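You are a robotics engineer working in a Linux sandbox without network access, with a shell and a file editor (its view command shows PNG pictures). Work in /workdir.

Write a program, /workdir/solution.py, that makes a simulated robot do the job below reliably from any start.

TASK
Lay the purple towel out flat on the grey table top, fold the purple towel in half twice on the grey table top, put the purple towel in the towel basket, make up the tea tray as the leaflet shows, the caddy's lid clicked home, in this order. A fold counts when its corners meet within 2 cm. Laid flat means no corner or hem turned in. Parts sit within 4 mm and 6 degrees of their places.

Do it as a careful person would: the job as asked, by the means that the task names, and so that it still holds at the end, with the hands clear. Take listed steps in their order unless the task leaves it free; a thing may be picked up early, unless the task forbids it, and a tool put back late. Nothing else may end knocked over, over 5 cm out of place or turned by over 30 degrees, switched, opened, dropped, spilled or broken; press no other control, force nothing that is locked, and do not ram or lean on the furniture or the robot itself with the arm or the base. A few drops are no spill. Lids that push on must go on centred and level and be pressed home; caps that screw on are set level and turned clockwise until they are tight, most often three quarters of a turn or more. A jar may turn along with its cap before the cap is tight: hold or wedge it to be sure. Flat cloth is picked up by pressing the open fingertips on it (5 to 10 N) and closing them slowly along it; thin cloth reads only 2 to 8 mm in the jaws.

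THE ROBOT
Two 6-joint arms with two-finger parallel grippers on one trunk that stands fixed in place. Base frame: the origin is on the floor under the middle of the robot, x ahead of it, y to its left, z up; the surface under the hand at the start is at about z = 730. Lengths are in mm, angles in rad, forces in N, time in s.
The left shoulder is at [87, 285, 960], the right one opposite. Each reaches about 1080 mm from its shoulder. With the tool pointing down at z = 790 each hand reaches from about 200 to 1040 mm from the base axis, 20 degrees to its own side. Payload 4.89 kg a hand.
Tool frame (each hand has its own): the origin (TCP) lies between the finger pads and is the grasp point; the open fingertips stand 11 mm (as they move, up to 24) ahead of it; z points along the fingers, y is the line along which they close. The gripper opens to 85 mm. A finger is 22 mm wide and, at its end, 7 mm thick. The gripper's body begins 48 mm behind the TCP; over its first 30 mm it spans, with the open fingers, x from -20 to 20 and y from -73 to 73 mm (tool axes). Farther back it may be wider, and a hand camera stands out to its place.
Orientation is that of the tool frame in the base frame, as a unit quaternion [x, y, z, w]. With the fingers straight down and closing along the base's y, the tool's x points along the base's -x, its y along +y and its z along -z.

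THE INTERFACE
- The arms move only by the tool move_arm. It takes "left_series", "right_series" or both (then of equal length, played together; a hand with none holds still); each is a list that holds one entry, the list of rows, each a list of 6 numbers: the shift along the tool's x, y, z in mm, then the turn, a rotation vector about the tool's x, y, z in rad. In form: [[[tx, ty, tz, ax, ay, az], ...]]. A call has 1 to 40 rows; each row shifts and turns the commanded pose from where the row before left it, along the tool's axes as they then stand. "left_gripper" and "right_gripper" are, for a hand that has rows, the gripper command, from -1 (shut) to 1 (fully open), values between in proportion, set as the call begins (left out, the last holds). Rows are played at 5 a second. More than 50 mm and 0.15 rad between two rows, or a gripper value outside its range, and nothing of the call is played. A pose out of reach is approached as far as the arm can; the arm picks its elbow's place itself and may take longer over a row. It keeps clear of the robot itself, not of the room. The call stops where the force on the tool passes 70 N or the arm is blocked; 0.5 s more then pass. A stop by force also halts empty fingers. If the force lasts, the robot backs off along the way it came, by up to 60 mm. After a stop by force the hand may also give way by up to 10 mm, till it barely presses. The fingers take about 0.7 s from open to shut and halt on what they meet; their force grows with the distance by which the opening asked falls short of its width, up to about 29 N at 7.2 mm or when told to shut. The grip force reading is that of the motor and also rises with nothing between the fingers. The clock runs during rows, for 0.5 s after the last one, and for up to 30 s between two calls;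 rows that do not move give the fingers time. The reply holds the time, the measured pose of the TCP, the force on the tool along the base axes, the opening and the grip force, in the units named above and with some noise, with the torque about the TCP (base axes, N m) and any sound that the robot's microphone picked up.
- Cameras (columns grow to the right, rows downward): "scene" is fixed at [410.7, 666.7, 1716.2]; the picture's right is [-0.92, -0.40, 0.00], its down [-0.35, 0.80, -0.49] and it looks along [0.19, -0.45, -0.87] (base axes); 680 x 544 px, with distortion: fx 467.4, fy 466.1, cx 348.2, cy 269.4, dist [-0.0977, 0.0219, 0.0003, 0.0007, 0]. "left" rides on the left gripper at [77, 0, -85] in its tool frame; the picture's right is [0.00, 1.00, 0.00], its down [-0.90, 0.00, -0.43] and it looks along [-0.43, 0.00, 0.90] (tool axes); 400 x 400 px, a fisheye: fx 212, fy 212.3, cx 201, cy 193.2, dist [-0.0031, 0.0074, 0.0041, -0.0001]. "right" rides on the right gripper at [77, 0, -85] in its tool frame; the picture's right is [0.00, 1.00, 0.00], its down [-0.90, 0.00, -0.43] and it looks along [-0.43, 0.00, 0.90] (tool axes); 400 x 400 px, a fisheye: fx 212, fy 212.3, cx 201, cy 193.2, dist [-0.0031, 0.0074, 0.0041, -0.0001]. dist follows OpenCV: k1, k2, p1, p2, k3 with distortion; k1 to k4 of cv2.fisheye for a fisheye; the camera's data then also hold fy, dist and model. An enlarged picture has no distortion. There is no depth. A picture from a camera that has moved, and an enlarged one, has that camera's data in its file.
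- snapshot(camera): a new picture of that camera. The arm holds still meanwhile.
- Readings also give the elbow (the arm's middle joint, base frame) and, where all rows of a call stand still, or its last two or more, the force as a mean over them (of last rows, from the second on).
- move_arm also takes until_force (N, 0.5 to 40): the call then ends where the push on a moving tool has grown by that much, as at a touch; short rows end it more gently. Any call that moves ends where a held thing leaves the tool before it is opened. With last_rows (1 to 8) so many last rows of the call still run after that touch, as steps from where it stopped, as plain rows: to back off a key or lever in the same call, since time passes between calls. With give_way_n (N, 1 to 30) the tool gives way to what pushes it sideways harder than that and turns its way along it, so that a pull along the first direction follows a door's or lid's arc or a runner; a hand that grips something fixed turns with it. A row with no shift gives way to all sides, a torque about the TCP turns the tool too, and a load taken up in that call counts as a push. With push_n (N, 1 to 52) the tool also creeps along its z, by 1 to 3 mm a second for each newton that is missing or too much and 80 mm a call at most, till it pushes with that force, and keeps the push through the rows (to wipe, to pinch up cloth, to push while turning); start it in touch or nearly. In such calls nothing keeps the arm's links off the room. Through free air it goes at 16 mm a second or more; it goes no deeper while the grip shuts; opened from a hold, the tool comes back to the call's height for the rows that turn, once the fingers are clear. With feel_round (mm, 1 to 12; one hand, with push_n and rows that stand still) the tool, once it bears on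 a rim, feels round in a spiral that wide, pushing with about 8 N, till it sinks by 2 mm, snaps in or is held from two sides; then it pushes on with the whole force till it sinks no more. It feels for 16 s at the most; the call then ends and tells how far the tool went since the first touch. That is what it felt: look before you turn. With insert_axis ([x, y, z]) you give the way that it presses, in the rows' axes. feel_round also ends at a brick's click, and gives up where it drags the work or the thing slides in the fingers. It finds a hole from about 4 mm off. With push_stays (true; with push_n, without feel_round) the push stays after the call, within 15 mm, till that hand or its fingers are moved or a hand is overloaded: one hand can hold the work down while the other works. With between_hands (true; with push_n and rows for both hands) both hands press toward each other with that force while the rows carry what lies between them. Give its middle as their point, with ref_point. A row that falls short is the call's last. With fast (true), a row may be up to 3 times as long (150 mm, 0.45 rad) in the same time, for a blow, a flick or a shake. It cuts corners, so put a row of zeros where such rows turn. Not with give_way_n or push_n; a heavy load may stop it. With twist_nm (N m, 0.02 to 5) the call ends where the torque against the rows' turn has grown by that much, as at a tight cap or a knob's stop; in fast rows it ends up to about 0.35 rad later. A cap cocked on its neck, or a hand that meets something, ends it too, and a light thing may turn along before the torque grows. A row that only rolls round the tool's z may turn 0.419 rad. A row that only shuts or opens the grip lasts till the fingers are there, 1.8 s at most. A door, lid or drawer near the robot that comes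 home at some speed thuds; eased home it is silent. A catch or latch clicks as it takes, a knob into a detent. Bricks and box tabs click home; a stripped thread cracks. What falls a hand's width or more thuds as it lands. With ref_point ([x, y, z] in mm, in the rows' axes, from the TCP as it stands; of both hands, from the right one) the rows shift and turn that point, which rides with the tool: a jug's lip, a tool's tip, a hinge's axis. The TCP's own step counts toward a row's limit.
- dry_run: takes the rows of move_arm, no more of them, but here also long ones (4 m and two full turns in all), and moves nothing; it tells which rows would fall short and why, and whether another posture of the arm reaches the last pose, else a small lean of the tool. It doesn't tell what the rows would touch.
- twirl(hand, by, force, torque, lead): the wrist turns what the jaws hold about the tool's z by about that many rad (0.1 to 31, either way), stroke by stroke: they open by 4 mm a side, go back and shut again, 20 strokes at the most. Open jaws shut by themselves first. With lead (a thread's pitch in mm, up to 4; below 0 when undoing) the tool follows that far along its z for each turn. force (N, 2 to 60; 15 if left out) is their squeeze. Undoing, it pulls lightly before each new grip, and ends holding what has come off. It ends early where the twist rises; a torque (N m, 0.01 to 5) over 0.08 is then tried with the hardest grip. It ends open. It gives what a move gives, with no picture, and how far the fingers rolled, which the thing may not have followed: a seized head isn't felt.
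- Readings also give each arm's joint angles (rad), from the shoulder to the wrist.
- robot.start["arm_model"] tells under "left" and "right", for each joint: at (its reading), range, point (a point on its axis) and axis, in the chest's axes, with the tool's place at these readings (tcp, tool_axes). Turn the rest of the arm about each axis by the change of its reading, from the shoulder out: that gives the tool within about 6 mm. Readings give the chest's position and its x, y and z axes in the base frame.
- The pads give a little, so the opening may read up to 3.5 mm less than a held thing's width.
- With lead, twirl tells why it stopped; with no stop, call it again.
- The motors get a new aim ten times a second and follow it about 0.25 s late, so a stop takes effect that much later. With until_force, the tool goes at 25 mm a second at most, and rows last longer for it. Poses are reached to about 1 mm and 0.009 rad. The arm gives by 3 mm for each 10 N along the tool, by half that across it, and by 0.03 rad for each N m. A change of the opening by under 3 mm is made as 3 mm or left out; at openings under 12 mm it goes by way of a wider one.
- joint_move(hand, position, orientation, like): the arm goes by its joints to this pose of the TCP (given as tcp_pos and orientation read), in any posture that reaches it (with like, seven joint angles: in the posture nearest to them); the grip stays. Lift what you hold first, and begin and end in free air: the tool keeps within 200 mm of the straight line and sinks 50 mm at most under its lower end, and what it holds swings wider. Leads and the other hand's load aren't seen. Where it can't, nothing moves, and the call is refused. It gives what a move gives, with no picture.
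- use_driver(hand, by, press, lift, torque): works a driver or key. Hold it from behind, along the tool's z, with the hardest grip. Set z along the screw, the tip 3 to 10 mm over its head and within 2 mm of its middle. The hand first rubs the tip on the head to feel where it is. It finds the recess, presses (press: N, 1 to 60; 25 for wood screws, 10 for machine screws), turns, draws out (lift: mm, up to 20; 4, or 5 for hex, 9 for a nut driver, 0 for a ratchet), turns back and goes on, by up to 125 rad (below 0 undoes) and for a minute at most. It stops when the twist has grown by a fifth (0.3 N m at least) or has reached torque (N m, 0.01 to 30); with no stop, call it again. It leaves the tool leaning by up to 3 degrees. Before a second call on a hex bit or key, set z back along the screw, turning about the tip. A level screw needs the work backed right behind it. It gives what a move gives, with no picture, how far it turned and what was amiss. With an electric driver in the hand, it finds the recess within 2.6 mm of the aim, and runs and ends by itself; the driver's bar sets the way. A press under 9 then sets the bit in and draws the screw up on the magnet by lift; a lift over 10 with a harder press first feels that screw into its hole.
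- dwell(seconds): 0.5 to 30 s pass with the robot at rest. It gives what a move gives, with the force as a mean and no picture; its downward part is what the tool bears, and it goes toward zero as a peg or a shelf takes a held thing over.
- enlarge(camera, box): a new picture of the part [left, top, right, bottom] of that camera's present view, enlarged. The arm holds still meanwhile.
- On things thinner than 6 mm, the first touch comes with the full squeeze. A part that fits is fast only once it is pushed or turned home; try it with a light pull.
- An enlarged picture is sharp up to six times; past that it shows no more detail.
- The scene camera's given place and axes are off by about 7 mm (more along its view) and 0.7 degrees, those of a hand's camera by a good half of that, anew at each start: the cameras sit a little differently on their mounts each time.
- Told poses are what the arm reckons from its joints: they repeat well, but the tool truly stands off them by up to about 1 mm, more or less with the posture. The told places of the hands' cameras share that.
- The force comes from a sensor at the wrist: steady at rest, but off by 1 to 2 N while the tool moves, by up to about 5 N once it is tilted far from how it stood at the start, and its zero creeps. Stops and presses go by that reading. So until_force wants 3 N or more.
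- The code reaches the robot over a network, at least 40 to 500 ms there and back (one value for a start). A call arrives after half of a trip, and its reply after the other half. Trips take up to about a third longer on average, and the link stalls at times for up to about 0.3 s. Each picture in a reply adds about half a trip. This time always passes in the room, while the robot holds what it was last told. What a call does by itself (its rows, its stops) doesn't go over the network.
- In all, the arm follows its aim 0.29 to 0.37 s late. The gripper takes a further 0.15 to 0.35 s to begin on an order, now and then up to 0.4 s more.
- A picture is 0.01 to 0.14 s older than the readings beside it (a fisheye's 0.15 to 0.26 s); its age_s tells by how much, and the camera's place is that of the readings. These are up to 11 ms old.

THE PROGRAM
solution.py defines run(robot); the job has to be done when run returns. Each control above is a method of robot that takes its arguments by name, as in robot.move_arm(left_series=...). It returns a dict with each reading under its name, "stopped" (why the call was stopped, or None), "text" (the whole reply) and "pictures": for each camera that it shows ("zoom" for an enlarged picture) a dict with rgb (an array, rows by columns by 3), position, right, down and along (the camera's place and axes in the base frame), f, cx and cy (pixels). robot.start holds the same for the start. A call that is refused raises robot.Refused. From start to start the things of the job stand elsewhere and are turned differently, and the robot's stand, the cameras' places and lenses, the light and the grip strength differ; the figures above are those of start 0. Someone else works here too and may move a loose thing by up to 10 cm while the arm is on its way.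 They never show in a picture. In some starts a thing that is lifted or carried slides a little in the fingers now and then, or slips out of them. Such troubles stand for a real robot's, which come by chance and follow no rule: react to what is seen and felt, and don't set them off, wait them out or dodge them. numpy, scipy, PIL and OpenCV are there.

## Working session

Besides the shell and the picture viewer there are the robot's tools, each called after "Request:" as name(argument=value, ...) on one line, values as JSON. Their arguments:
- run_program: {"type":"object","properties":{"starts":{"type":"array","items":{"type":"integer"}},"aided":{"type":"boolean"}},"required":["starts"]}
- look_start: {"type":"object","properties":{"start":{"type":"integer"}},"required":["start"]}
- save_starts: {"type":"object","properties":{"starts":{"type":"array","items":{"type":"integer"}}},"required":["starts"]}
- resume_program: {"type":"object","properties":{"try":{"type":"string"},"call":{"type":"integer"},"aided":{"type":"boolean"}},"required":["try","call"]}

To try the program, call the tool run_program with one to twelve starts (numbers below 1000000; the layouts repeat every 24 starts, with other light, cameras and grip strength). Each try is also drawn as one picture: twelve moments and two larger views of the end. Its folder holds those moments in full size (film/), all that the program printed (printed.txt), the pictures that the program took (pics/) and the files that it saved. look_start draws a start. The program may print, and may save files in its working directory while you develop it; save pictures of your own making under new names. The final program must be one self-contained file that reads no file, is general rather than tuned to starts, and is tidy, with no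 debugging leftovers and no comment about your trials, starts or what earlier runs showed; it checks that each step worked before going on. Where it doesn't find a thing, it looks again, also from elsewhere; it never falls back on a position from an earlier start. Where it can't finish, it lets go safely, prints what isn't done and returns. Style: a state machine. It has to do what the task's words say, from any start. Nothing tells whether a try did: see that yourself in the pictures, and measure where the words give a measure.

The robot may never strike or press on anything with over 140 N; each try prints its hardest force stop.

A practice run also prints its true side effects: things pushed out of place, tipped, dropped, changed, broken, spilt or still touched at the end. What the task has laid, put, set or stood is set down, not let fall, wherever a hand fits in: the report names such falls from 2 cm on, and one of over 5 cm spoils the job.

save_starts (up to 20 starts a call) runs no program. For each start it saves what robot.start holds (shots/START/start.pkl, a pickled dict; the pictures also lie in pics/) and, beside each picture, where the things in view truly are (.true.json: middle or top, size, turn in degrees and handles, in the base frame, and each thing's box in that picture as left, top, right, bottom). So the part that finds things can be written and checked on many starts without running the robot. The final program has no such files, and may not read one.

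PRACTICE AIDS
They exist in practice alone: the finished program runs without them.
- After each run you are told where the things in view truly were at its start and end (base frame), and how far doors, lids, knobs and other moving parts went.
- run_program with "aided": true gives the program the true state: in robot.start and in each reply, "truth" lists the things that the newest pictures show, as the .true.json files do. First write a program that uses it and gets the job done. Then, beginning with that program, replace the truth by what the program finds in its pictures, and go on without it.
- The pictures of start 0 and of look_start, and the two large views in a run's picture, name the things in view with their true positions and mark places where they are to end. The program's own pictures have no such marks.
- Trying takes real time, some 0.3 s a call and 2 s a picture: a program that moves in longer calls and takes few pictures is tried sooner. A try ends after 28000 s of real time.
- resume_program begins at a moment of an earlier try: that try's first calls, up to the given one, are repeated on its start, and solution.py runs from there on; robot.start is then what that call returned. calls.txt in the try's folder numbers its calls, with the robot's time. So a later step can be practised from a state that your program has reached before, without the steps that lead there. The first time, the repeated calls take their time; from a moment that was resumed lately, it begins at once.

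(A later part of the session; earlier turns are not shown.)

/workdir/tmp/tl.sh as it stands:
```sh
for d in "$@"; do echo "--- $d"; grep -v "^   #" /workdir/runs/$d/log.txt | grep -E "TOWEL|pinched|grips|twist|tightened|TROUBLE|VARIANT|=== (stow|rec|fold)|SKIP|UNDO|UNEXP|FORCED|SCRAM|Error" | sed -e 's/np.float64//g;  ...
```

Request:
run_program(starts=[241,242,243,244,245,246,247,248,249,250,251,252], aided=true)

```text
start 241: the program ran to its end; ended at 594 s after 275 calls; force stops 0; side effects: none; picture: runs/071_start241/film.png
truly, at the start (base frame, mm): purple towel middle [680.0, -80.0, 749.0], its own corners [[588.0, -34.0, 733.0], [633.0, -139.0, 733.0], [658.0, -202.0, 738.0], [801.0, 30.0, 738.0]], 34% lying open; grey table top top [858.0, -80.0, 730.0], turned -90.0 degrees; chaki basket top [764.0, -460.0, 734.0], turned -91.0 degrees; lacquer tea tray middle [635.0, 355.0, 740.0], turned -172.0 degrees; clay teapot middle [926.0, 285.0, 762.0], turned 130.0 degrees; tea strainer middle [738.0, 75.0, 749.0], turned -173.0 degrees; clay teapot lid middle [863.0, 0.0, 744.0], turned 35.0 degrees; copper caddy middle [607.0, -211.0, 762.0], turned 167.0 degrees; inner caddy lid middle [725.0, -278.0, 739.0], turned -132.0 degrees; celadon cup middle [649.0, 92.0, 758.0], turned -55.0 degrees; celadon cup middle [551.0, -82.0, 758.0], turned 67.0 degrees; wrapped sweet middle [816.0, -175.0, 738.0], turned -12.0 degrees; outer caddy lid middle [561.0, -444.0, 745.0], turned -115.0 degrees; towel basket middle [764.0, -460.0, 744.0], turned -91.0 degrees
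truly, at the end (base frame, mm): purple towel middle [770.0, -458.0, 746.0], its own corners [[692.0, -530.0, 737.0], [685.0, -529.0, 742.0], [697.0, -528.0, 760.0], [706.0, -530.0, 737.0]], 27% lying open; grey table top top [858.0, -80.0, 730.0], turned -90.0 degrees; chaki basket top [764.0, -460.0, 734.0], turned -91.0 degrees; lacquer tea tray middle [635.0, 355.0, 740.0], turned -172.0 degrees; clay teapot middle [926.0, 285.0, 762.0], turned 130.0 degrees; tea strainer middle [888.0, 490.0, 749.0], turned -114.0 degrees; clay teapot lid middle [767.0, 531.0, 745.0], turned 64.0 degrees; copper caddy middle [566.0, 530.0, 762.0], turned -58.0 degrees; inner caddy lid middle [725.0, -278.0, 739.0], turned -132.0 degrees; celadon cup middle [846.0, 393.0, 758.0], turned -31.0 degrees; celadon cup middle [548.0, -289.0, 758.0], turned 57.0 degrees; wrapped sweet middle [849.0, -249.0, 738.0], turned -12.0 degrees; outer caddy lid middle [561.0, -444.0, 745.0], turned -115.0 degrees
Trouble in 'make_room': the cup is not where it was.
Not done: teapot, strainer, teapot lid, caddy, inner lid, outer lid, cup, cup, sweet.

start 242: the program ran to its end; ended at 516 s after 200 calls; force stops 0; side effects: none; picture: runs/071_start242/film.png
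truly, at the start (base frame, mm): purple towel middle [653.0, -30.0, 751.0], its own corners [[558.0, 7.0, 736.0], [610.0, -97.0, 733.0], [636.0, -155.0, 738.0], [763.0, 87.0, 739.0]], 31% lying open; grey table top top [808.0, -80.0, 730.0], turned -90.0 degrees; chaki basket top [713.0, -440.0, 734.0], turned -77.0 degrees; lacquer tea tray middle [568.0, 216.0, 740.0], turned -77.0 degrees; clay teapot middle [835.0, 325.0, 762.0], turned 38.0 degrees; tea strainer middle [742.0, 176.0, 749.0], turned -90.0 degrees; clay teapot lid middle [878.0, 175.0, 744.0], turned -175.0 degrees; copper caddy middle [514.0, -300.0, 762.0], turned 29.0 degrees; inner caddy lid middle [501.0, -606.0, 739.0], turned 164.0 degrees; celadon cup middle [830.0, -12.0, 758.0], turned -121.0 degrees; celadon cup middle [548.0, -204.0, 758.0], turned 43.0 degrees; wrapped sweet middle [886.0, -197.0, 738.0], turned 127.0 degrees; outer caddy lid middle [471.0, -508.0, 745.0], turned -155.0 degrees; towel basket middle [713.0, -440.0, 744.0], turned -77.0 degrees
truly, at the end (base frame, mm): purple towel middle [711.0, -446.0, 746.0], its own corners [[626.0, -381.0, 737.0], [623.0, -380.0, 744.0], [625.0, -384.0, 759.0], [635.0, -392.0, 737.0]], 26% lying open; grey table top top [808.0, -80.0, 730.0], turned -90.0 degrees; chaki basket top [713.0, -440.0, 734.0], turned -77.0 degrees; lacquer tea tray middle [568.0, 216.0, 740.0], turned -77.0 degrees; clay teapot middle [835.0, 325.0, 762.0], turned 38.0 degrees; tea strainer middle [742.0, 176.0, 749.0], turned -90.0 degrees; clay teapot lid middle [878.0, 175.0, 744.0], turned -175.0 degrees; copper caddy middle [501.0, -369.0, 762.0], turned 19.0 degrees; inner caddy lid middle [501.0, -606.0, 739.0], turned 164.0 degrees; celadon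 cup middle [701.0, 512.0, 758.0], turned -91.0 degrees; celadon cup middle [722.0, 271.0, 758.0], turned 83.0 degrees; wrapped sweet middle [886.0, -197.0, 738.0], turned 127.0 degrees; outer caddy lid middle [471.0, -508.0, 745.0], turned -155.0 degrees; towel basket middle [713.0, -440.0, 744.0], turned -77.0 degrees
Not done: teapot, strainer, teapot lid, caddy, inner lid, outer lid, cup, cup, sweet.

start 243: the program ran to its end; ended at 671 s after 247 calls; force stops 0; side effects: none; picture: runs/071_start243/film.png
truly, at the start (base frame, mm): purple towel middle [730.0, 70.0, 749.0], its own corners [[638.0, 116.0, 733.0], [683.0, 11.0, 733.0], [708.0, -52.0, 738.0], [851.0, 180.0, 738.0]], 34% lying open; grey table top top [908.0, 70.0, 730.0], turned -90.0 degrees; chaki basket top [800.0, -264.0, 734.0], turned -101.0 degrees; lacquer tea tray middle [662.0, 348.0, 740.0], turned -86.0 degrees; clay teapot middle [867.0, 432.0, 762.0], turned 80.0 degrees; tea strainer middle [815.0, 268.0, 749.0], turned -4.0 degrees; clay teapot lid middle [914.0, 292.0, 744.0], turned 158.0 degrees; copper caddy middle [580.0, 45.0, 762.0], turned -122.0 degrees; inner caddy lid middle [687.0, -526.0, 739.0], turned -52.0 degrees; celadon cup middle [928.0, 49.0, 758.0], turned 124.0 degrees; celadon cup middle [905.0, 168.0, 758.0], turned -113.0 degrees; wrapped sweet middle [936.0, -92.0, 738.0], turned -151.0 degrees; outer caddy lid middle [595.0, -249.0, 745.0], turned 26.0 degrees; towel basket middle [800.0, -264.0, 744.0], turned -101.0 degrees
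truly, at the end (base frame, mm): purple towel middle [754.0, 59.0, 742.0], its own corners [[870.0, 197.0, 733.0], [855.0, -94.0, 752.0], [849.0, -8.0, 739.0], [587.0, 111.0, 761.0]], 49% lying open; grey table top top [908.0, 70.0, 730.0], turned -90.0 degrees; chaki basket top [800.0, -264.0, 734.0], turned -101.0 degrees; lacquer tea tray middle [662.0, 348.0, 740.0], turned -86.0 degrees; clay teapot middle [867.0, 432.0, 762.0], turned 80.0 degrees; tea strainer middle [773.0, 581.0, 749.0], turned 13.0 degrees; clay teapot lid middle [914.0, 292.0, 744.0], turned 158.0 degrees; copper caddy middle [592.0, 541.0, 762.0], turned -62.0 degrees; inner caddy lid middle [687.0, -526.0, 739.0], turned -52.0 degrees; celadon cup middle [912.0, 542.0, 758.0], turned 157.0 degrees; celadon cup middle [652.0, 641.0, 758.0], turned -67.0 degrees; wrapped sweet middle [1016.0, 363.0, 738.0], turned -170.0 degrees; outer caddy lid middle [595.0, -249.0, 745.0], turned 26.0 degrees
Not done: teapot, strainer, teapot lid, caddy, inner lid, outer lid, cup, cup, sweet.

start 244: the program ran to its end; ended at 538 s after 229 calls; force stops 0; side effects: none; picture: runs/071_start244/film.png
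truly, at the start (base frame, mm): purple towel middle [727.0, 30.0, 750.0], its own corners [[628.0, 75.0, 738.0], [678.0, -32.0, 733.0], [704.0, -94.0, 738.0], [837.0, 146.0, 739.0]], 31% lying open; grey table top top [908.0, 20.0, 730.0], turned -90.0 degrees; chaki basket top [882.0, -326.0, 734.0], turned -91.0 degrees; lacquer tea tray middle [665.0, 364.0, 740.0], turned -99.0 degrees; clay teapot middle [925.0, 502.0, 762.0], turned 129.0 degrees; tea strainer middle [861.0, 266.0, 749.0], turned -153.0 degrees; clay teapot lid middle [979.0, 253.0, 744.0], turned -86.0 degrees; copper caddy middle [621.0, -169.0, 762.0], turned -172.0 degrees; inner caddy lid middle [704.0, -169.0, 739.0], turned 53.0 degrees; celadon cup middle [958.0, 116.0, 758.0], turned 9.0 degrees; celadon cup middle [748.0, 158.0, 758.0], turned 132.0 degrees; wrapped sweet middle [931.0, -117.0, 738.0], turned -109.0 degrees; outer caddy lid middle [656.0, -343.0, 745.0], turned 53.0 degrees; towel basket middle [882.0, -326.0, 744.0], turned -91.0 degrees
truly, at the end (base frame, mm): purple towel middle [891.0, -321.0, 746.0], its own corners [[807.0, -390.0, 737.0], [806.0, -396.0, 747.0], [807.0, -386.0, 756.0], [820.0, -369.0, 737.0]], 26% lying open; grey table top top [908.0, 20.0, 730.0], turned -90.0 degrees; chaki basket top [882.0, -326.0, 734.0], turned -91.0 degrees; lacquer tea tray middle [665.0, 364.0, 740.0], turned -99.0 degrees; clay teapot middle [925.0, 502.0, 762.0], turned 129.0 degrees; tea strainer middle [861.0, 266.0, 749.0], turned -153.0 degrees; clay teapot lid middle [979.0, 253.0, 744.0], turned -86.0 degrees; copper caddy middle [613.0, 628.0, 762.0], turned -112.0 degrees; inner caddy lid middle [593.0, -272.0, 739.0], turned 43.0 degrees; celadon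 cup middle [935.0, 367.0, 758.0], turned 30.0 degrees; celadon cup middle [835.0, 368.0, 758.0], turned -177.0 degrees; wrapped sweet middle [775.0, 566.0, 738.0], turned -85.0 degrees; outer caddy lid middle [656.0, -343.0, 745.0], turned 53.0 degrees
Not done: teapot, strainer, teapot lid, caddy, inner lid, outer lid, cup, cup, sweet.

start 245: the program ran to its end; ended at 602 s after 257 calls; force stops 0; side effects: none; picture: runs/071_start245/film.png
truly, at the start (base frame, mm): purple towel middle [680.0, 120.0, 749.0], its own corners [[588.0, 166.0, 733.0], [633.0, 61.0, 733.0], [658.0, -2.0, 738.0], [801.0, 230.0, 738.0]], 34% lying open; chaki basket top [638.0, -170.0, 734.0], turned -66.0 degrees; lacquer tea tray middle [612.0, 374.0, 740.0], turned -92.0 degrees; clay teapot middle [859.0, 638.0, 762.0], turned 64.0 degrees; tea strainer middle [826.0, 364.0, 749.0], turned -171.0 degrees; clay teapot lid middle [963.0, 334.0, 744.0], turned -67.0 degrees; copper caddy middle [529.0, 126.0, 762.0], turned 177.0 degrees; inner caddy lid middle [655.0, -427.0, 739.0], turned -49.0 degrees; celadon cup middle [859.0, 188.0, 758.0], turned -134.0 degrees; celadon cup middle [827.0, -37.0, 758.0], turned -90.0 degrees; wrapped sweet middle [934.0, -19.0, 738.0], turned -120.0 degrees; outer caddy lid middle [529.0, -366.0, 745.0], turned 4.0 degrees; towel basket middle [638.0, -170.0, 744.0], turned -66.0 degrees
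truly, at the end (base frame, mm): purple towel middle [640.0, -179.0, 747.0], its own corners [[544.0, -134.0, 739.0], [542.0, -127.0, 746.0], [544.0, -142.0, 759.0], [554.0, -136.0, 737.0]], 26% lying open; grey table top top [858.0, 120.0, 730.0], turned -90.0 degrees; chaki basket top [638.0, -170.0, 734.0], turned -66.0 degrees; lacquer tea tray middle [612.0, 485.0, 740.0], turned -92.0 degrees; clay teapot middle [859.0, 638.0, 762.0], turned 64.0 degrees; tea strainer middle [829.0, 428.0, 749.0], turned -167.0 degrees; clay teapot lid middle [963.0, 334.0, 744.0], turned -67.0 degrees; copper caddy middle [789.0, 527.0, 762.0], turned -152.0 degrees; inner caddy lid middle [655.0, -427.0, 739.0], turned -49.0 degrees; celadon cup middle [929.0, 466.0, 758.0], turned -124.0 degrees; celadon cup middle [789.0, -74.0, 758.0], turned -91.0 degrees; wrapped sweet middle [934.0, -19.0, 738.0], turned -120.0 degrees; outer caddy lid middle [529.0, -366.0, 745.0], turned 4.0 degrees; towel basket middle [638.0, -170.0, 744.0], turned -66.0 degrees
Trouble in 'make_room': the strainer is not where it was.
Not done: teapot, strainer, teapot lid, caddy, inner lid, outer lid, cup, cup, sweet.

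start 246: the program ran to its end; ended at 688 s after 309 calls; force stops 0; side effects: none; picture: runs/071_start246/film.png
truly, at the start (base frame, mm): purple towel middle [655.0, -44.0, 750.0], its own corners [[565.0, 11.0, 733.0], [596.0, -102.0, 733.0], [620.0, -160.0, 737.0], [784.0, 50.0, 738.0]], 31% lying open; grey table top top [808.0, -30.0, 730.0], turned -90.0 degrees; chaki basket top [762.0, -380.0, 734.0], turned -113.0 degrees; lacquer tea tray middle [594.0, 337.0, 740.0], turned -87.0 degrees; clay teapot middle [942.0, 362.0, 762.0], turned -48.0 degrees; tea strainer middle [646.0, 116.0, 749.0], turned -102.0 degrees; clay teapot lid middle [741.0, 134.0, 744.0], turned -170.0 degrees; copper caddy middle [549.0, -233.0, 762.0], turned 161.0 degrees; inner caddy lid middle [512.0, -121.0, 739.0], turned 167.0 degrees; celadon cup middle [820.0, -59.0, 758.0], turned -90.0 degrees; celadon cup middle [875.0, 133.0, 758.0], turned -70.0 degrees; wrapped sweet middle [773.0, -175.0, 738.0], turned -26.0 degrees; outer caddy lid middle [610.0, -576.0, 745.0], turned -4.0 degrees; towel basket middle [762.0, -380.0, 744.0], turned -113.0 degrees
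truly, at the end (base frame, mm): purple towel middle [766.0, -376.0, 746.0], its own corners [[665.0, -423.0, 737.0], [663.0, -421.0, 746.0], [670.0, -410.0, 761.0], [680.0, -411.0, 738.0]], 26% lying open; grey table top top [808.0, -30.0, 730.0], turned -90.0 degrees; chaki basket top [762.0, -380.0, 734.0], turned -113.0 degrees; lacquer tea tray middle [594.0, 337.0, 740.0], turned -87.0 degrees; clay teapot middle [942.0, 362.0, 762.0], turned -48.0 degrees; tea strainer middle [765.0, 381.0, 749.0], turned -82.0 degrees; clay teapot lid middle [785.0, 258.0, 745.0], turned -159.0 degrees; copper caddy middle [549.0, -233.0, 762.0], turned 161.0 degrees; inner caddy lid middle [486.0, -299.0, 739.0], turned 148.0 degrees; celadon cup middle [865.0, 500.0, 758.0], turned -51.0 degrees; celadon cup middle [875.0, 133.0, 758.0], turned -70.0 degrees; wrapped sweet middle [746.0, 561.0, 738.0], turned -26.0 degrees; outer caddy lid middle [610.0, -576.0, 745.0], turned -4.0 degrees
Not done: teapot, strainer, teapot lid, caddy, inner lid, outer lid, cup, cup, sweet.

start 247: the program ran to its end; ended at 521 s after 214 calls; force stops 0; side effects: none; picture: runs/071_start247/film.png
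truly, at the start (base frame, mm): purple towel middle [725.0, -16.0, 751.0], its own corners [[630.0, 29.0, 735.0], [676.0, -78.0, 733.0], [692.0, -132.0, 733.0], [847.0, 85.0, 738.0]], 35% lying open; grey table top top [908.0, -80.0, 730.0], turned -90.0 degrees; chaki basket top [898.0, -437.0, 734.0], turned -94.0 degrees; lacquer tea tray middle [657.0, 296.0, 740.0], turned -93.0 degrees; clay teapot middle [991.0, 361.0, 762.0], turned -144.0 degrees; tea strainer middle [844.0, 234.0, 749.0], turned -160.0 degrees; clay teapot lid middle [922.0, -6.0, 744.0], turned 21.0 degrees; copper caddy middle [690.0, -417.0, 762.0], turned -128.0 degrees; inner caddy lid middle [719.0, -273.0, 739.0], turned 11.0 degrees; celadon cup middle [960.0, -103.0, 758.0], turned 55.0 degrees; celadon cup middle [804.0, 102.0, 758.0], turned 168.0 degrees; wrapped sweet middle [846.0, -214.0, 738.0], turned 0.0 degrees; outer caddy lid middle [683.0, -626.0, 745.0], turned -118.0 degrees; towel basket middle [898.0, -437.0, 744.0], turned -94.0 degrees
truly, at the end (base frame, mm): purple towel middle [904.0, -436.0, 746.0], its own corners [[825.0, -505.0, 737.0], [814.0, -503.0, 747.0], [820.0, -495.0, 758.0], [835.0, -505.0, 737.0]], 26% lying open; grey table top top [908.0, -80.0, 730.0], turned -90.0 degrees; chaki basket top [898.0, -437.0, 734.0], turned -94.0 degrees; lacquer tea tray middle [657.0, 296.0, 740.0], turned -93.0 degrees; clay teapot middle [991.0, 361.0, 762.0], turned -144.0 degrees; tea strainer middle [844.0, 234.0, 749.0], turned -160.0 degrees; clay teapot lid middle [895.0, 477.0, 745.0], turned 51.0 degrees; copper caddy middle [690.0, -417.0, 762.0], turned -128.0 degrees; inner caddy lid middle [719.0, -273.0, 739.0], turned 11.0 degrees;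 celadon cup middle [814.0, 536.0, 758.0], turned 105.0 degrees; celadon cup middle [836.0, 357.0, 758.0], turned -111.0 degrees; wrapped sweet middle [975.0, 175.0, 738.0], turned 1.0 degrees; outer caddy lid middle [683.0, -626.0, 745.0], turned -118.0 degrees
Not done: teapot, strainer, teapot lid, caddy, inner lid, outer lid, cup, cup, sweet.

start 248: the program ran to its end; ended at 468 s after 201 calls; force stops 0; side effects: none; picture: runs/071_start248/film.png
truly, at the start (base frame, mm): purple towel middle [730.0, 20.0, 749.0], its own corners [[638.0, 66.0, 733.0], [683.0, -39.0, 733.0], [708.0, -102.0, 738.0], [851.0, 130.0, 738.0]], 34% lying open; grey table top top [908.0, 20.0, 730.0], turned -90.0 degrees; chaki basket top [809.0, -381.0, 734.0], turned 79.0 degrees; lacquer tea tray middle [712.0, 387.0, 740.0], turned -96.0 degrees; clay teapot middle [914.0, 480.0, 762.0], turned 64.0 degrees; tea strainer middle [637.0, 202.0, 749.0], turned -16.0 degrees; clay teapot lid middle [950.0, 179.0, 744.0], turned 106.0 degrees; copper caddy middle [647.0, -151.0, 762.0], turned 98.0 degrees; inner caddy lid middle [584.0, -251.0, 739.0], turned 47.0 degrees; celadon cup middle [846.0, -150.0, 758.0], turned -77.0 degrees; celadon cup middle [850.0, 197.0, 758.0], turned 43.0 degrees; wrapped sweet middle [973.0, -100.0, 738.0], turned -76.0 degrees; outer caddy lid middle [635.0, -414.0, 745.0], turned 83.0 degrees; towel basket middle [809.0, -381.0, 744.0], turned 79.0 degrees
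truly, at the end (base frame, mm): purple towel middle [813.0, -383.0, 747.0], its own corners [[727.0, -436.0, 739.0], [715.0, -440.0, 741.0], [719.0, -433.0, 758.0], [735.0, -441.0, 737.0]], 26% lying open; grey table top top [908.0, 20.0, 730.0], turned -90.0 degrees; chaki basket top [809.0, -381.0, 734.0], turned 79.0 degrees; lacquer tea tray middle [712.0, 387.0, 740.0], turned -96.0 degrees; clay teapot middle [914.0, 480.0, 762.0], turned 64.0 degrees; tea strainer middle [637.0, 202.0, 749.0], turned -16.0 degrees; clay teapot lid middle [950.0, 179.0, 744.0], turned 106.0 degrees; copper caddy middle [873.0, 373.0, 762.0], turned 136.0 degrees; inner caddy lid middle [573.0, 531.0, 739.0], turned 117.0 degrees; celadon cup middle [654.0, -309.0, 758.0], turned -97.0 degrees; celadon cup middle [850.0, 197.0, 758.0], turned 43.0 degrees; wrapped sweet middle [973.0, -100.0, 738.0], turned -76.0 degrees; outer caddy lid middle [635.0, -414.0, 745.0], turned 83.0 degrees
Not done: teapot, strainer, teapot lid, caddy, inner lid, outer lid, cup, cup, sweet.

start 249: the program ran to its end; ended at 469 s after 215 calls; force stops 0; side effects: none; picture: runs/071_start249/film.png
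truly, at the start (base frame, mm): purple towel middle [680.0, 120.0, 749.0], its own corners [[588.0, 166.0, 733.0], [633.0, 61.0, 733.0], [658.0, -2.0, 738.0], [801.0, 230.0, 738.0]], 34% lying open; grey table top top [858.0, 120.0, 730.0], turned -90.0 degrees; chaki basket top [816.0, -243.0, 734.0], turned 87.0 degrees; lacquer tea tray middle [625.0, 459.0, 740.0], turned -83.0 degrees; clay teapot middle [970.0, 496.0, 762.0], turned -78.0 degrees; tea strainer middle [640.0, 246.0, 749.0], turned 113.0 degrees; clay teapot lid middle [843.0, 357.0, 744.0], turned 6.0 degrees; copper caddy middle [534.0, 37.0, 762.0], turned -64.0 degrees; inner caddy lid middle [621.0, -279.0, 739.0], turned 130.0 degrees; celadon cup middle [854.0, 181.0, 758.0], turned 143.0 degrees; celadon cup middle [903.0, 51.0, 758.0], turned 21.0 degrees; wrapped sweet middle [912.0, -47.0, 738.0], turned -76.0 degrees; outer caddy lid middle [538.0, -297.0, 745.0], turned -175.0 degrees; towel basket middle [816.0, -243.0, 744.0], turned 87.0 degrees
truly, at the end (base frame, mm): purple towel middle [731.0, 160.0, 738.0], its own corners [[792.0, -45.0, 756.0], [749.0, 258.0, 755.0], [683.0, 342.0, 733.0], [596.0, 171.0, 735.0]], 51% lying open; grey table top top [858.0, 120.0, 730.0], turned -90.0 degrees; chaki basket top [816.0, -243.0, 734.0], turned 87.0 degrees; lacquer tea tray middle [625.0, 459.0, 740.0], turned -83.0 degrees; clay teapot middle [970.0, 496.0, 762.0], turned -78.0 degrees; tea strainer middle [822.0, 463.0, 749.0], turned -177.0 degrees; clay teapot lid middle [843.0, 357.0, 744.0], turned 6.0 degrees; copper caddy middle [804.0, 584.0, 762.0], turned -14.0 degrees; inner caddy lid middle [621.0, -279.0, 739.0], turned 130.0 degrees; celadon cup middle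 [923.0, 263.0, 758.0], turned 143.0 degrees; celadon cup middle [602.0, -137.0, 758.0], turned 1.0 degrees; wrapped sweet middle [912.0, -47.0, 738.0], turned -76.0 degrees; outer caddy lid middle [538.0, -297.0, 745.0], turned -175.0 degrees
Not done: teapot, strainer, teapot lid, caddy, inner lid, outer lid, cup, cup, sweet.

start 250: the program ran to its end; ended at 472 s after 218 calls; force stops 0; side effects: none; picture: runs/071_start250/film.png
truly, at the start (base frame, mm): purple towel middle [700.0, 85.0, 750.0], its own corners [[597.0, 112.0, 735.0], [659.0, 17.0, 733.0], [686.0, -35.0, 733.0], [796.0, 216.0, 739.0]], 34% lying open; grey table top top [908.0, 20.0, 730.0], turned -90.0 degrees; chaki basket top [827.0, -322.0, 734.0], turned -135.0 degrees; lacquer tea tray middle [652.0, 333.0, 740.0], turned -91.0 degrees; clay teapot middle [860.0, 522.0, 762.0], turned -168.0 degrees; tea strainer middle [808.0, 301.0, 749.0], turned 18.0 degrees; clay teapot lid middle [920.0, 47.0, 744.0], turned -90.0 degrees; copper caddy middle [594.0, -56.0, 762.0], turned 38.0 degrees; inner caddy lid middle [624.0, -241.0, 739.0], turned 102.0 degrees; celadon cup middle [904.0, 247.0, 758.0], turned 77.0 degrees; celadon cup middle [897.0, -60.0, 758.0], turned -66.0 degrees; wrapped sweet middle [990.0, -39.0, 738.0], turned 91.0 degrees; outer caddy lid middle [629.0, -426.0, 745.0], turned -175.0 degrees
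truly, at the end (base frame, mm): purple towel middle [834.0, -319.0, 746.0], its own corners [[726.0, -323.0, 737.0], [717.0, -321.0, 745.0], [736.0, -319.0, 761.0], [742.0, -318.0, 737.0]], 27% lying open; grey table top top [908.0, 20.0, 730.0], turned -90.0 degrees; chaki basket top [827.0, -322.0, 734.0], turned -135.0 degrees; lacquer tea tray middle [652.0, 333.0, 740.0], turned -91.0 degrees; clay teapot middle [860.0, 522.0, 762.0], turned -168.0 degrees; tea strainer middle [808.0, 301.0, 749.0], turned 18.0 degrees; clay teapot lid middle [918.0, 268.0, 745.0], turned -80.0 degrees; copper caddy middle [599.0, -333.0, 762.0], turned 18.0 degrees; inner caddy lid middle [624.0, -241.0, 739.0], turned 102.0 degrees; celadon cup middle [859.0, 387.0, 758.0], turned 87.0 degrees; celadon cup middle [759.0, 627.0, 758.0], turned -26.0 degrees; wrapped sweet middle [990.0, -39.0, 738.0], turned 91.0 degrees; outer caddy lid middle [629.0, -426.0, 745.0], turned -175.0 degrees
Not done: teapot, strainer, teapot lid, caddy, inner lid, outer lid, cup, cup, sweet.

start 251: the program ran to its end; ended at 474 s after 213 calls; force stops 0; side effects: none; picture: runs/071_start251/film.png
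truly, at the start (base frame, mm): purple towel middle [677.0, 103.0, 750.0], its own corners [[583.0, 157.0, 736.0], [628.0, 45.0, 733.0], [638.0, -5.0, 734.0], [813.0, 189.0, 740.0]], 30% lying open; grey table top top [858.0, 70.0, 730.0], turned -90.0 degrees; chaki basket top [852.0, -290.0, 734.0], turned 67.0 degrees; lacquer tea tray middle [592.0, 385.0, 740.0], turned -86.0 degrees; clay teapot middle [872.0, 538.0, 762.0], turned -57.0 degrees; tea strainer middle [766.0, 276.0, 749.0], turned 154.0 degrees; clay teapot lid middle [1007.0, 343.0, 744.0], turned -160.0 degrees; copper caddy middle [626.0, -244.0, 762.0], turned -100.0 degrees; inner caddy lid middle [547.0, -65.0, 739.0], turned 173.0 degrees; celadon cup middle [880.0, 266.0, 758.0], turned 133.0 degrees; celadon cup middle [956.0, -73.0, 758.0], turned -175.0 degrees; wrapped sweet middle [712.0, -97.0, 738.0], turned 135.0 degrees; outer caddy lid middle [644.0, -391.0, 745.0], turned 56.0 degrees; towel basket middle [852.0, -290.0, 744.0], turned 67.0 degrees
truly, at the end (base frame, mm): purple towel middle [853.0, -291.0, 746.0], its own corners [[755.0, -334.0, 738.0], [747.0, -327.0, 743.0], [758.0, -328.0, 761.0], [766.0, -333.0, 737.0]], 27% lying open; grey table top top [858.0, 70.0, 730.0], turned -90.0 degrees; chaki basket top [852.0, -290.0, 734.0], turned 67.0 degrees; lacquer tea tray middle [592.0, 385.0, 740.0], turned -86.0 degrees; clay teapot middle [872.0, 538.0, 762.0], turned -57.0 degrees; tea strainer middle [778.0, 318.0, 749.0], turned 154.0 degrees; clay teapot lid middle [1007.0, 343.0, 744.0], turned -160.0 degrees; copper caddy middle [626.0, -244.0, 762.0], turned -100.0 degrees; inner caddy lid middle [540.0, -201.0, 739.0], turned 162.0 degrees; celadon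 cup middle [858.0, 397.0, 758.0], turned 143.0 degrees; celadon cup middle [956.0, -73.0, 758.0], turned -175.0 degrees; wrapped sweet middle [760.0, 436.0, 738.0], turned 135.0 degrees; outer caddy lid middle [644.0, -391.0, 745.0], turned 56.0 degrees
Not done: teapot, strainer, teapot lid, caddy, inner lid, outer lid, cup, cup, sweet.

start 252: the program ran to its end; ended at 654 s after 270 calls; force stops 0; side effects: none; picture: runs/071_start252/film.png
truly, at the start (base frame, mm): purple towel middle [625.0, 20.0, 750.0], its own corners [[524.0, 44.0, 734.0], [593.0, -53.0, 733.0], [632.0, -109.0, 737.0], [709.0, 156.0, 739.0]], 34% lying open; grey table top top [858.0, -30.0, 730.0], turned -90.0 degrees; chaki basket top [779.0, -388.0, 734.0], turned -93.0 degrees; lacquer tea tray middle [600.0, 270.0, 740.0], turned -94.0 degrees; clay teapot middle [902.0, 382.0, 762.0], turned -170.0 degrees; tea strainer middle [782.0, 182.0, 749.0], turned 176.0 degrees; clay teapot lid middle [903.0, 159.0, 744.0], turned -88.0 degrees; copper caddy middle [553.0, -242.0, 762.0], turned -40.0 degrees; inner caddy lid middle [604.0, -373.0, 739.0], turned -38.0 degrees; celadon cup middle [856.0, 14.0, 758.0], turned 114.0 degrees; celadon cup middle [901.0, -127.0, 758.0], turned 179.0 degrees; wrapped sweet middle [758.0, -218.0, 738.0], turned -4.0 degrees; outer caddy lid middle [585.0, -529.0, 745.0], turned 78.0 degrees; towel basket middle [779.0, -388.0, 744.0], turned -93.0 degrees
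truly, at the end (base frame, mm): purple towel middle [785.0, -386.0, 746.0], its own corners [[705.0, -460.0, 737.0], [697.0, -455.0, 741.0], [707.0, -441.0, 759.0], [719.0, -459.0, 737.0]], 27% lying open; grey table top top [858.0, -30.0, 730.0], turned -90.0 degrees; chaki basket top [779.0, -388.0, 734.0], turned -93.0 degrees; lacquer tea tray middle [600.0, 270.0, 740.0], turned -94.0 degrees; clay teapot middle [902.0, 382.0, 762.0], turned -170.0 degrees; tea strainer middle [782.0, 182.0, 749.0], turned 176.0 degrees; clay teapot lid middle [903.0, 159.0, 744.0], turned -88.0 degrees; copper caddy middle [768.0, 317.0, 762.0], turned 20.0 degrees; inner caddy lid middle [604.0, -373.0, 739.0], turned -38.0 degrees; celadon cup middle [847.0, 257.0, 758.0], turned 125.0 degrees; celadon cup middle [924.0, -41.0, 758.0], turned -175.0 degrees; wrapped sweet middle [769.0, 457.0, 738.0], turned -4.0 degrees; outer caddy lid middle [585.0, -529.0, 745.0], turned 78.0 degrees
Trouble in 'make_room': stopped in row 6 (left hand): the held thing left the tool; the commanded pose is now the measured one.
Not done: teapot, strainer, teapot lid, caddy, inner lid, outer lid, cup, cup, sweet.
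```

```bash
cd /workdir/tmp; for s in 243 246 249 252 241 244 247 250 242 245 248 251; do python3 fs.py 071_start$s | grep -v " mean " | grep -v turn_pad; done; python3 pa.py fold_first '071_*'; bash tl.sh 071_start243 071_start249
```

```text
71_start243 flat rot -1 sides [317. 311. 302. 310.]
71_start243 flat rot -1 sides [313. 315. 306. 310.]
      fold_first BAD FL-NL [-16.   9.] FR-NR [-35.  13.] max 38
71_start246 flat rot 0 sides [318. 316. 308. 313.]
      fold_first BAD FL-NL [-19.   9.] FR-NR [-44.  16.] max 47
71_start246 flat rot -0 sides [315. 315. 307. 309.]
      fold_first ok FL-NL [-9.  2.] FR-NR [-19.  13.] max 23
      fold_second ok FL [-10.   3.] FR [-11.   2.] NR [10. -3.] spread 22 z [ 4.  6. 17. 31.]
      stow ok FL [-17.  10.] FR [-15.  12.] NR [-3. 10.] spread 20 z [ 8.  7. 16. 31.]
71_start249 flat rot -1 sides [316. 315. 310. 309.]
      fold_first BAD FL-NL [23.  4.] FR-NR [53.  6.] max 53
71_start252 flat rot -0 sides [315. 315. 312. 310.]
      fold_first ok FL-NL [3. 7.] FR-NR [-25.  14.] max 29
      fold_second ok FL [2. 8.] FR [ 2. 14.] NR [23.  4.] spread 23 z [ 3.  7. 19. 28.]
      stow ok FL [-2. 14.] FR [ 2. 22.] NR [17. 14.] spread 22 z [ 7.  7. 11. 29.]
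71_start241 flat rot -2 sides [317. 313. 304. 315.]
71_start241 flat rot 0 sides [314. 313. 311. 310.]
      fold_first ok FL-NL [4. 8.] FR-NR [-12.  10.] max 16
      fold_second ok FL [3. 8.] FR [ 1. 13.] NR [10. -1.] spread 17 z [ 3. 10. 17. 30.]
      stow ok FL [-1. 14.] FR [-0. 21.] NR [1. 9.] spread 21 z [ 7.  7. 12. 30.]
71_start244 flat rot 1 sides [318. 303. 297. 311.]
71_start244 flat rot -1 sides [316. 317. 308. 310.]
      fold_first ok FL-NL [-8.  2.] FR-NR [-12.   9.] max 15
      fold_second ok FL [-11.   3.] FR [-21.   5.] NR [-5. -2.] spread 21 z [ 3.  3. 13. 29.]
      stow ok FL [-22.  11.] FR [-28.  12.] NR [-18.  12.] spread 30 z [ 7.  7. 17. 26.]
71_start247 flat rot 0 sides [315. 314. 314. 311.]
      fold_first ok FL-NL [ 2. 10.] FR-NR [-17.  11.] max 20
      fold_second ok FL [1. 9.] FR [-2. 18.] NR [15.  7.] spread 20 z [ 3.  7. 16. 26.]
      stow ok FL [-1. 10.] FR [-0. 21.] NR [ 8. 16.] spread 21 z [ 7.  7. 17. 28.]
71_start250 flat rot 2 sides [316. 311. 307. 317.]
71_start250 flat rot 1 sides [316. 314. 310. 313.]
      fold_first ok FL-NL [-11.   3.] FR-NR [-25.  12.] max 28
      fold_second ok FL [-12.   3.] FR [-17.   9.] NR [ 5. -8.] spread 28 z [ 3.  3. 15. 31.]
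      stow ok FL [-15.   8.] FR [-20.  16.] NR [-5.  4.] spread 25 z [ 7.  7. 15. 31.]
71_start242 flat rot -3 sides [318. 313. 306. 311.]
71_start242 flat rot -1 sides [315. 316. 314. 309.]
      fold_first ok FL-NL [-1.  8.] FR-NR [-11.  11.] max 16
      fold_second ok FL [-2.  7.] FR [-6.  9.] NR [3. 1.] spread 12 z [ 3.  8. 15. 26.]
      stow ok FL [-7. 12.] FR [-10.  14.] NR [-8. 10.] spread 17 z [ 7.  7. 14. 29.]
71_start245 flat rot -1 sides [315. 315. 309. 307.]
      fold_first ok FL-NL [-4.  3.] FR-NR [-7.  4.] max 8
      fold_second ok FL [-5.  3.] FR [-4.  7.] NR [-1. -7.] spread 14 z [ 3.  8. 19. 27.]
      stow ok FL [-9.  5.] FR [-8. 13.] NR [-11.  -2.] spread 15 z [ 7.  9. 16. 29.]
71_start248 flat rot -2 sides [318. 308. 307. 314.]
71_start248 flat rot 1 sides [315. 311. 307. 310.]
      fold_first ok FL-NL [5. 7.] FR-NR [-14.  12.] max 18
      fold_second ok FL [5. 6.] FR [-5. 14.] NR [10.  7.] spread 16 z [ 3.  8. 14. 29.]
      stow ok FL [3. 9.] FR [-4. 20.] NR [ 4. 17.] spread 20 z [ 7.  9. 11. 28.]
71_start251 flat rot -2 sides [316. 314. 306. 306.]
71_start251 flat rot 1 sides [318. 310. 310. 312.]
      fold_first ok FL-NL [-4.  5.] FR-NR [-11.   8.] max 14
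      fold_second ok FL [-4.  4.] FR [-1. 12.] NR [ 8. -3.] spread 17 z [ 3.  8. 16. 29.]
      stow ok FL [-5. 10.] FR [-2. 20.] NR [1. 9.] spread 20 z [ 7.  8. 13. 31.]
241 l tip-finger p(  4  20  16) l( -8  19  29) e(-29  19  12) | base p(  4  -0) l(  4  -0) e(  2   1) w 3.1
241 r tip-finger p(  5 -17  14) l( -8 -17  28) e(-35 -18  10) | base p(  4  -0) l(  4  -0) e(  4  -0) w 3.6
242 l tip-finger p(  4  19  15) l( -5  18  22) e(-35  19   7) | base p(  5   0) l(  5   0) e(  2  -1) w 3.6
242 r tip-finger p(  6 -16  19) l(-11 -16  31) e(-36 -15   8) | base p(  4   0) l(  5   0) e(  5   0) w 3.2
243 l tip-finger p(  4  22  15) l(  0  22  27) e(-34  25   3) | base p(  8   0) l(  8  -1) e( 17   1) w 4.0
243 r tip-finger p(  5 -17  16) l(  2 -18  30) e(-51 -20   3) | base p(  6   0) l( 10  -4) e(  7  -1) w 6.5
244 l tip-finger p(  3  20  17) l( -9  20  32) e(-37  20   5) | base p(  4   1) l(  3   1) e(  3   2) w 4.0
244 r tip-finger p(  5 -21  15) l( -9 -20  30) e(-33 -21   3) | base p(  4   0) l(  4   0) e(  4   0) w 4.0
245 l tip-finger p(  9  15  24) l(-14  15  39) e(-33  16   8) | base p(  2   0) l(  2   0) e(  1   1) w 4.6
245 r tip-finger p(  5 -14  26) l(-14 -13  37) e(-29 -25   8) | base p(  3   0) l(  3   0) e(  3   0) w 4.2
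246 l tip-finger p(  4  21  15) l( -0  20  26) e(-34  27   3) | base p(  7  -1) l(  9  -0) e( 20   2) w 4.0
246 r tip-finger p(  5 -17  14) l(  0 -18  27) e(-62 -12   3) | base p( 10  -1) l(  6   3) e(  6   3) w 4.0
246 l tip-finger p(  6  21  19) l( -1  21  30) e(-44  22   8) | base p(  2   0) l( -0   1) e( -0   3) w 3.5
246 r tip-finger p(  5 -18  15) l(  0 -19  27) e(-38 -21   7) | base p(  4   0) l(  4   0) e(  4  -1) w 4.0
247 l tip-finger p(  3  16  18) l(-10  16  33) e(-28  20   9) | base p(  3  -2) l(  5  -2) e(  3  -2) w 4.0
247 r tip-finger p(  5 -15  14) l( -7 -14  28) e(-35 -15   5) | base p(  6  -2) l(  6  -2) e(  7  -2) w 4.8
248 l tip-finger p(  3  19  17) l(-10  17  32) e(-28  21  12) | base p(  4  -0) l(  5  -0) e(  3   1) w 3.2
248 r tip-finger p(  4 -18  15) l( -7 -18  31) e(-35 -18   8) | base p(  4  -0) l(  3  -0) e(  3  -0) w 3.6
249 l tip-finger p(  4  21  16) l(  1  21  27) e( -2  14  45) | base p(  9  -3) l(  8  -3) e( 10  -4) w 4.9
249 r tip-finger p(  5 -17  14) l(  1 -16  25) e( 20 -22  15) | base p( 11  -3) l(  3  -1) e( -8   1) w 3.5
250 l tip-finger p(  2  18  13) l( -7  17  26) e(-43  16   3) | base p(  7   1) l(  6   2) e(  5   2) w 5.1
250 r tip-finger p(  4 -16  15) l( -7 -16  30) e(-44 -17   4) | base p(  5   1) l(  6  -0) e(  6  -0) w 4.1
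251 l tip-finger p(  5  15  21) l(-12  15  34) e(-32  22   7) | base p(  5   2) l(  6   2) e(  5   2) w 2.8
251 r tip-finger p(  5 -19  13) l( -6 -19  30) e(-37 -18   7) | base p(  0   2) l(  0   2) e(  1   3) w 3.5
252 l tip-finger p(  5  20  17) l(  0  20  30) e(-28  20   9) | base p(  2   0) l(  2   0) e(  2   1) w 3.7
252 r tip-finger p(  6 -16  14) l(  1 -17  27) e(-39 -16   3) | base p(  6  -1) l(  6  -1) e(  7  -1) w 5.5
--- 071_start243
TOWEL folds 0 BAD spread 273 [[638, 116], [683, 11], [708, -52], [851, 180]] 0.3 788.0
 * grips {'left': ([836.6, 155.9, 756.5, -33.7]), 'right': ([721.4, -30.9, 756.5, -29.6])}
 * pinched [(4.8, 25.1), (6.5, 6.6)]
TOWEL folds 0 BAD spread 278 [[638, 116], [681, 10], [705, -54], [861, 176]] 0.3 789.0
 * grips {'left': ([836.6, 149.1, 756.5, -45.4]), 'right': ([722. , -26.6, 756.5, -33.5])}
 * pinched [(7.2, 9.6), (5.2, 14.8)]
TOWEL folds 0 ok spread 440 [[557, 208], [551, -109], [862, -105], [867, 197]] 1.0 744.0
 * hem grips {'left': (([554.5, 187.5]), -91.0), 'right': (([548.5, -90. ]), 88.9)}
 * tightened [(4.5, 24.5), (4.5, 25.2)]
 * pinched [(4.5, 25.2), (4.5, 25.4)]
TOWEL folds 0 ok spread 441 [[872, 205, 743], [870, -101], [555, -101], [562, 212]] 0.9 743.0
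=== fold_first call 174 real 767
PEEK ["pinched", [[852.0, 206.0, 745.0], [844.0, -99.0, 746.0], [561.0, -101.0, 733.0], [570.0, 212.0, 733.0]], {"left": [847.6, 183.8, 732.2], "right
TOWEL folds 1 BAD spread 324 [[563, 222], [527, -88], [562, -102], [579, 213]] 0.5 747.0
 * grips {'right': ([565. , -58. , 756.5, -53.7])}
 * pinched [(8.0, 10.5)]
 * twist 135
TOWEL folds 0 BAD spread 229 [[757, 132], [861, -43], [853, -37, 750], [708, 127]] 0.3 777.0
 * grips {'left': ([751.8, 105.4, 756.5, -14.9]), 'right': ([850.5, -85.1, 756.5, 57.7])}
 * tightened [(6.0, 6.9)]
 * tightened [(6.0, 7.0)]
 * pinched [(4.0, 24.8), (6.5, 12.1)]
TOWEL folds 0 BAD spread 326 [[859, 179], [866, -105, 751], [869, -44], [679, 162, 742]] 0.4 767.0
 * grips {'left': ([838.2, 158.1, 756.5, -48.1]), 'right': ([851.6, -91.2, 756.5, 34.8])}
 * pinched [(4.0, 24.9), (7.5, 22.8)]
TOWEL folds 0 BAD spread 337 [[870, 197], [855, -94, 752], [849, -8], [587, 111, 761]] 0.4 770.0
SKIP towel
--- 071_start249
TOWEL folds 0 BAD spread 273 [[588, 166], [633, 61], [658, -2], [801, 230]] 0.3 788.0
 * grips {'left': ([786.9, 207.1, 756.5, -37.5]), 'right': ([673.4, 19.8, 756.5, -34.2])}
 * pinched [(4.3, 44.1), (6.5, 23.6)]
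TOWEL folds 0 BAD spread 435 [[508, 281], [513, -37], [804, -38], [820, 263]] 0.9 753.0
 * hem grips {'left': (([505.5, 260.5]), -89.1), 'right': (([508.5, -15.5]), 90.8)}
 * pinched [(4.1, 44.2), (4.1, 44.1)]
TOWEL folds 0 ok spread 444 [[822, 273, 742], [825, -37], [510, -43], [513, 273, 741]] 1.0 742.0
=== fold_first call 146 real 534
 * tightened [(3.5, 44.0)]
PEEK ["pinched", [[802.0, 273.0, 746.0], [800.0, -37.0, 744.0], [521.0, -46.0, 733.0], [522.0, 270.0, 741.0]], {"left": [798.1, 252.0, 733.1], "right"
TOWEL folds 1 BAD spread 318 [[546, 273, 775], [555, -37, 745], [502, -42], [523, 269]] 0.4 775.0
 * grips {'left': ([539.1, 238.9, 756.5, 0.3])}
 * pinched [(7.3, 27.8)]
 * twist 135
TOWEL folds 0 BAD spread 309 [[807, -49, 755], [554, 128, 761], [610, 86], [684, 41]] 0.3 763.0
 * grips {'left': ([593.8, 179.8, 756.5, -13.8]), 'right': ([797.8, -36.4, 756.5, 35.7])}
 * pinched [(8.4, 30.0), (4.1, 43.9)]
TOWEL folds 0 BAD spread 404 [[829, -44, 759], [740, 242, 747], [707, 341], [633, 144]] 0.4 759.0
 * grips {'left': ([798.4, 241.4, 756.5, -47.4]), 'right': ([816.9, -37.8, 756.5, 45.7])}
 * pinched [(7.3, 32.3), (4.3, 43.4)]
TOWEL folds 0 BAD spread 402 [[792, -45, 756], [749, 258, 755], [683, 342], [596, 171]] 0.5 758.0
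SKIP towel
```

```bash
cd /workdir/tmp; nproc; python3 pa.py fold_second 071_start24[147] 071_start250 071_start24[258] 071_start251;  python3 fa.py 071_start24[124578] 071_start25[01] | cut -c1-200; grep -h "ASTRAY\|TROUBLE" ../runs/071_*/log.txt | cut -c1-250
```

```text
2
241 NR p(-13  -3   6) l(-14  -3  18) e(-21  28  30) | FR p(-32   6  25) l(-32   6  36) e(-30  43  17) | base p(  0  -3) l(  0  -3) e( -1  -5)
242 NR p(-17  -3  11) l(-16  -1  26) e(-23  33  26) | FR p(-30  10  26) l(-30  14  33) e(-33  40  15) | base p(  1  -4) l(  1  -4) e(  1  -4)
244 NR p(-11  -2   7) l(-11  -2  21) e(-20  35  29) | FR p(-32  -6  24) l(-34   2  38) e(-36  41  13) | base p(  4  -7) l(  4  -7) e(  3  -7)
245 NR p(-19  -3   9) l(-18  -1  23) e(-25  26  27) | FR p(-30  -2  30) l(-30   9  41) e(-28  40  19) | base p(  0  -3) l( -1  -5) e( -1  -5)
247 NR p(-10  -1   8) l(-10  -2  23) e(-16  36  26) | FR p(-32  -6  24) l(-32  -7  40) e(-32  48  16) | base p(  1  -4) l(  0  -3) e(  0  -3)
248 NR p(-10  -1   7) l( -9  -2  25) e(-18  35  29) | FR p(-32  -0  21) l(-31   6  37) e(-33  42  14) | base p(  2  -7) l(  1  -8) e(  1  -7)
250 NR p( -3  -3   7) l( -3  -3  20) e(-14  30  31) | FR p(-28  -8   9) l(-29  -7  20) e(-36  47  15) | base p(  3  -1) l(  2  -1) e(  2  -1)
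251 NR p(-14  -3   4) l(-14  -3  23) e(-21  31  29) | FR p(-34   2  23) l(-32  11  38) e(-29  46  16) | base p( -1  -5) l( -2  -4) e( -2  -4)
  * TROUBLE make_room the cup is not where it was 
  * TROUBLE make_room the strainer is not where it was 
  * TROUBLE make_room stopped in row 6 (left hand): the held thing left the tool; the commanded pose is now the measured one Traceback (most recent call last):
  File "/workdir/tmp/fa.py", line 24, in <module>
    last={s:[x for x in moves if x[0]==s and x[2]<14 and x[3]>5][-1] for s in 'lr'}
            ~~~~~~~~~~~~~~~~~~~~~~~~~~~~~~~~~~~~~~~~~~~~~~~~~~~~^^^^
IndexError: list index out of range
```

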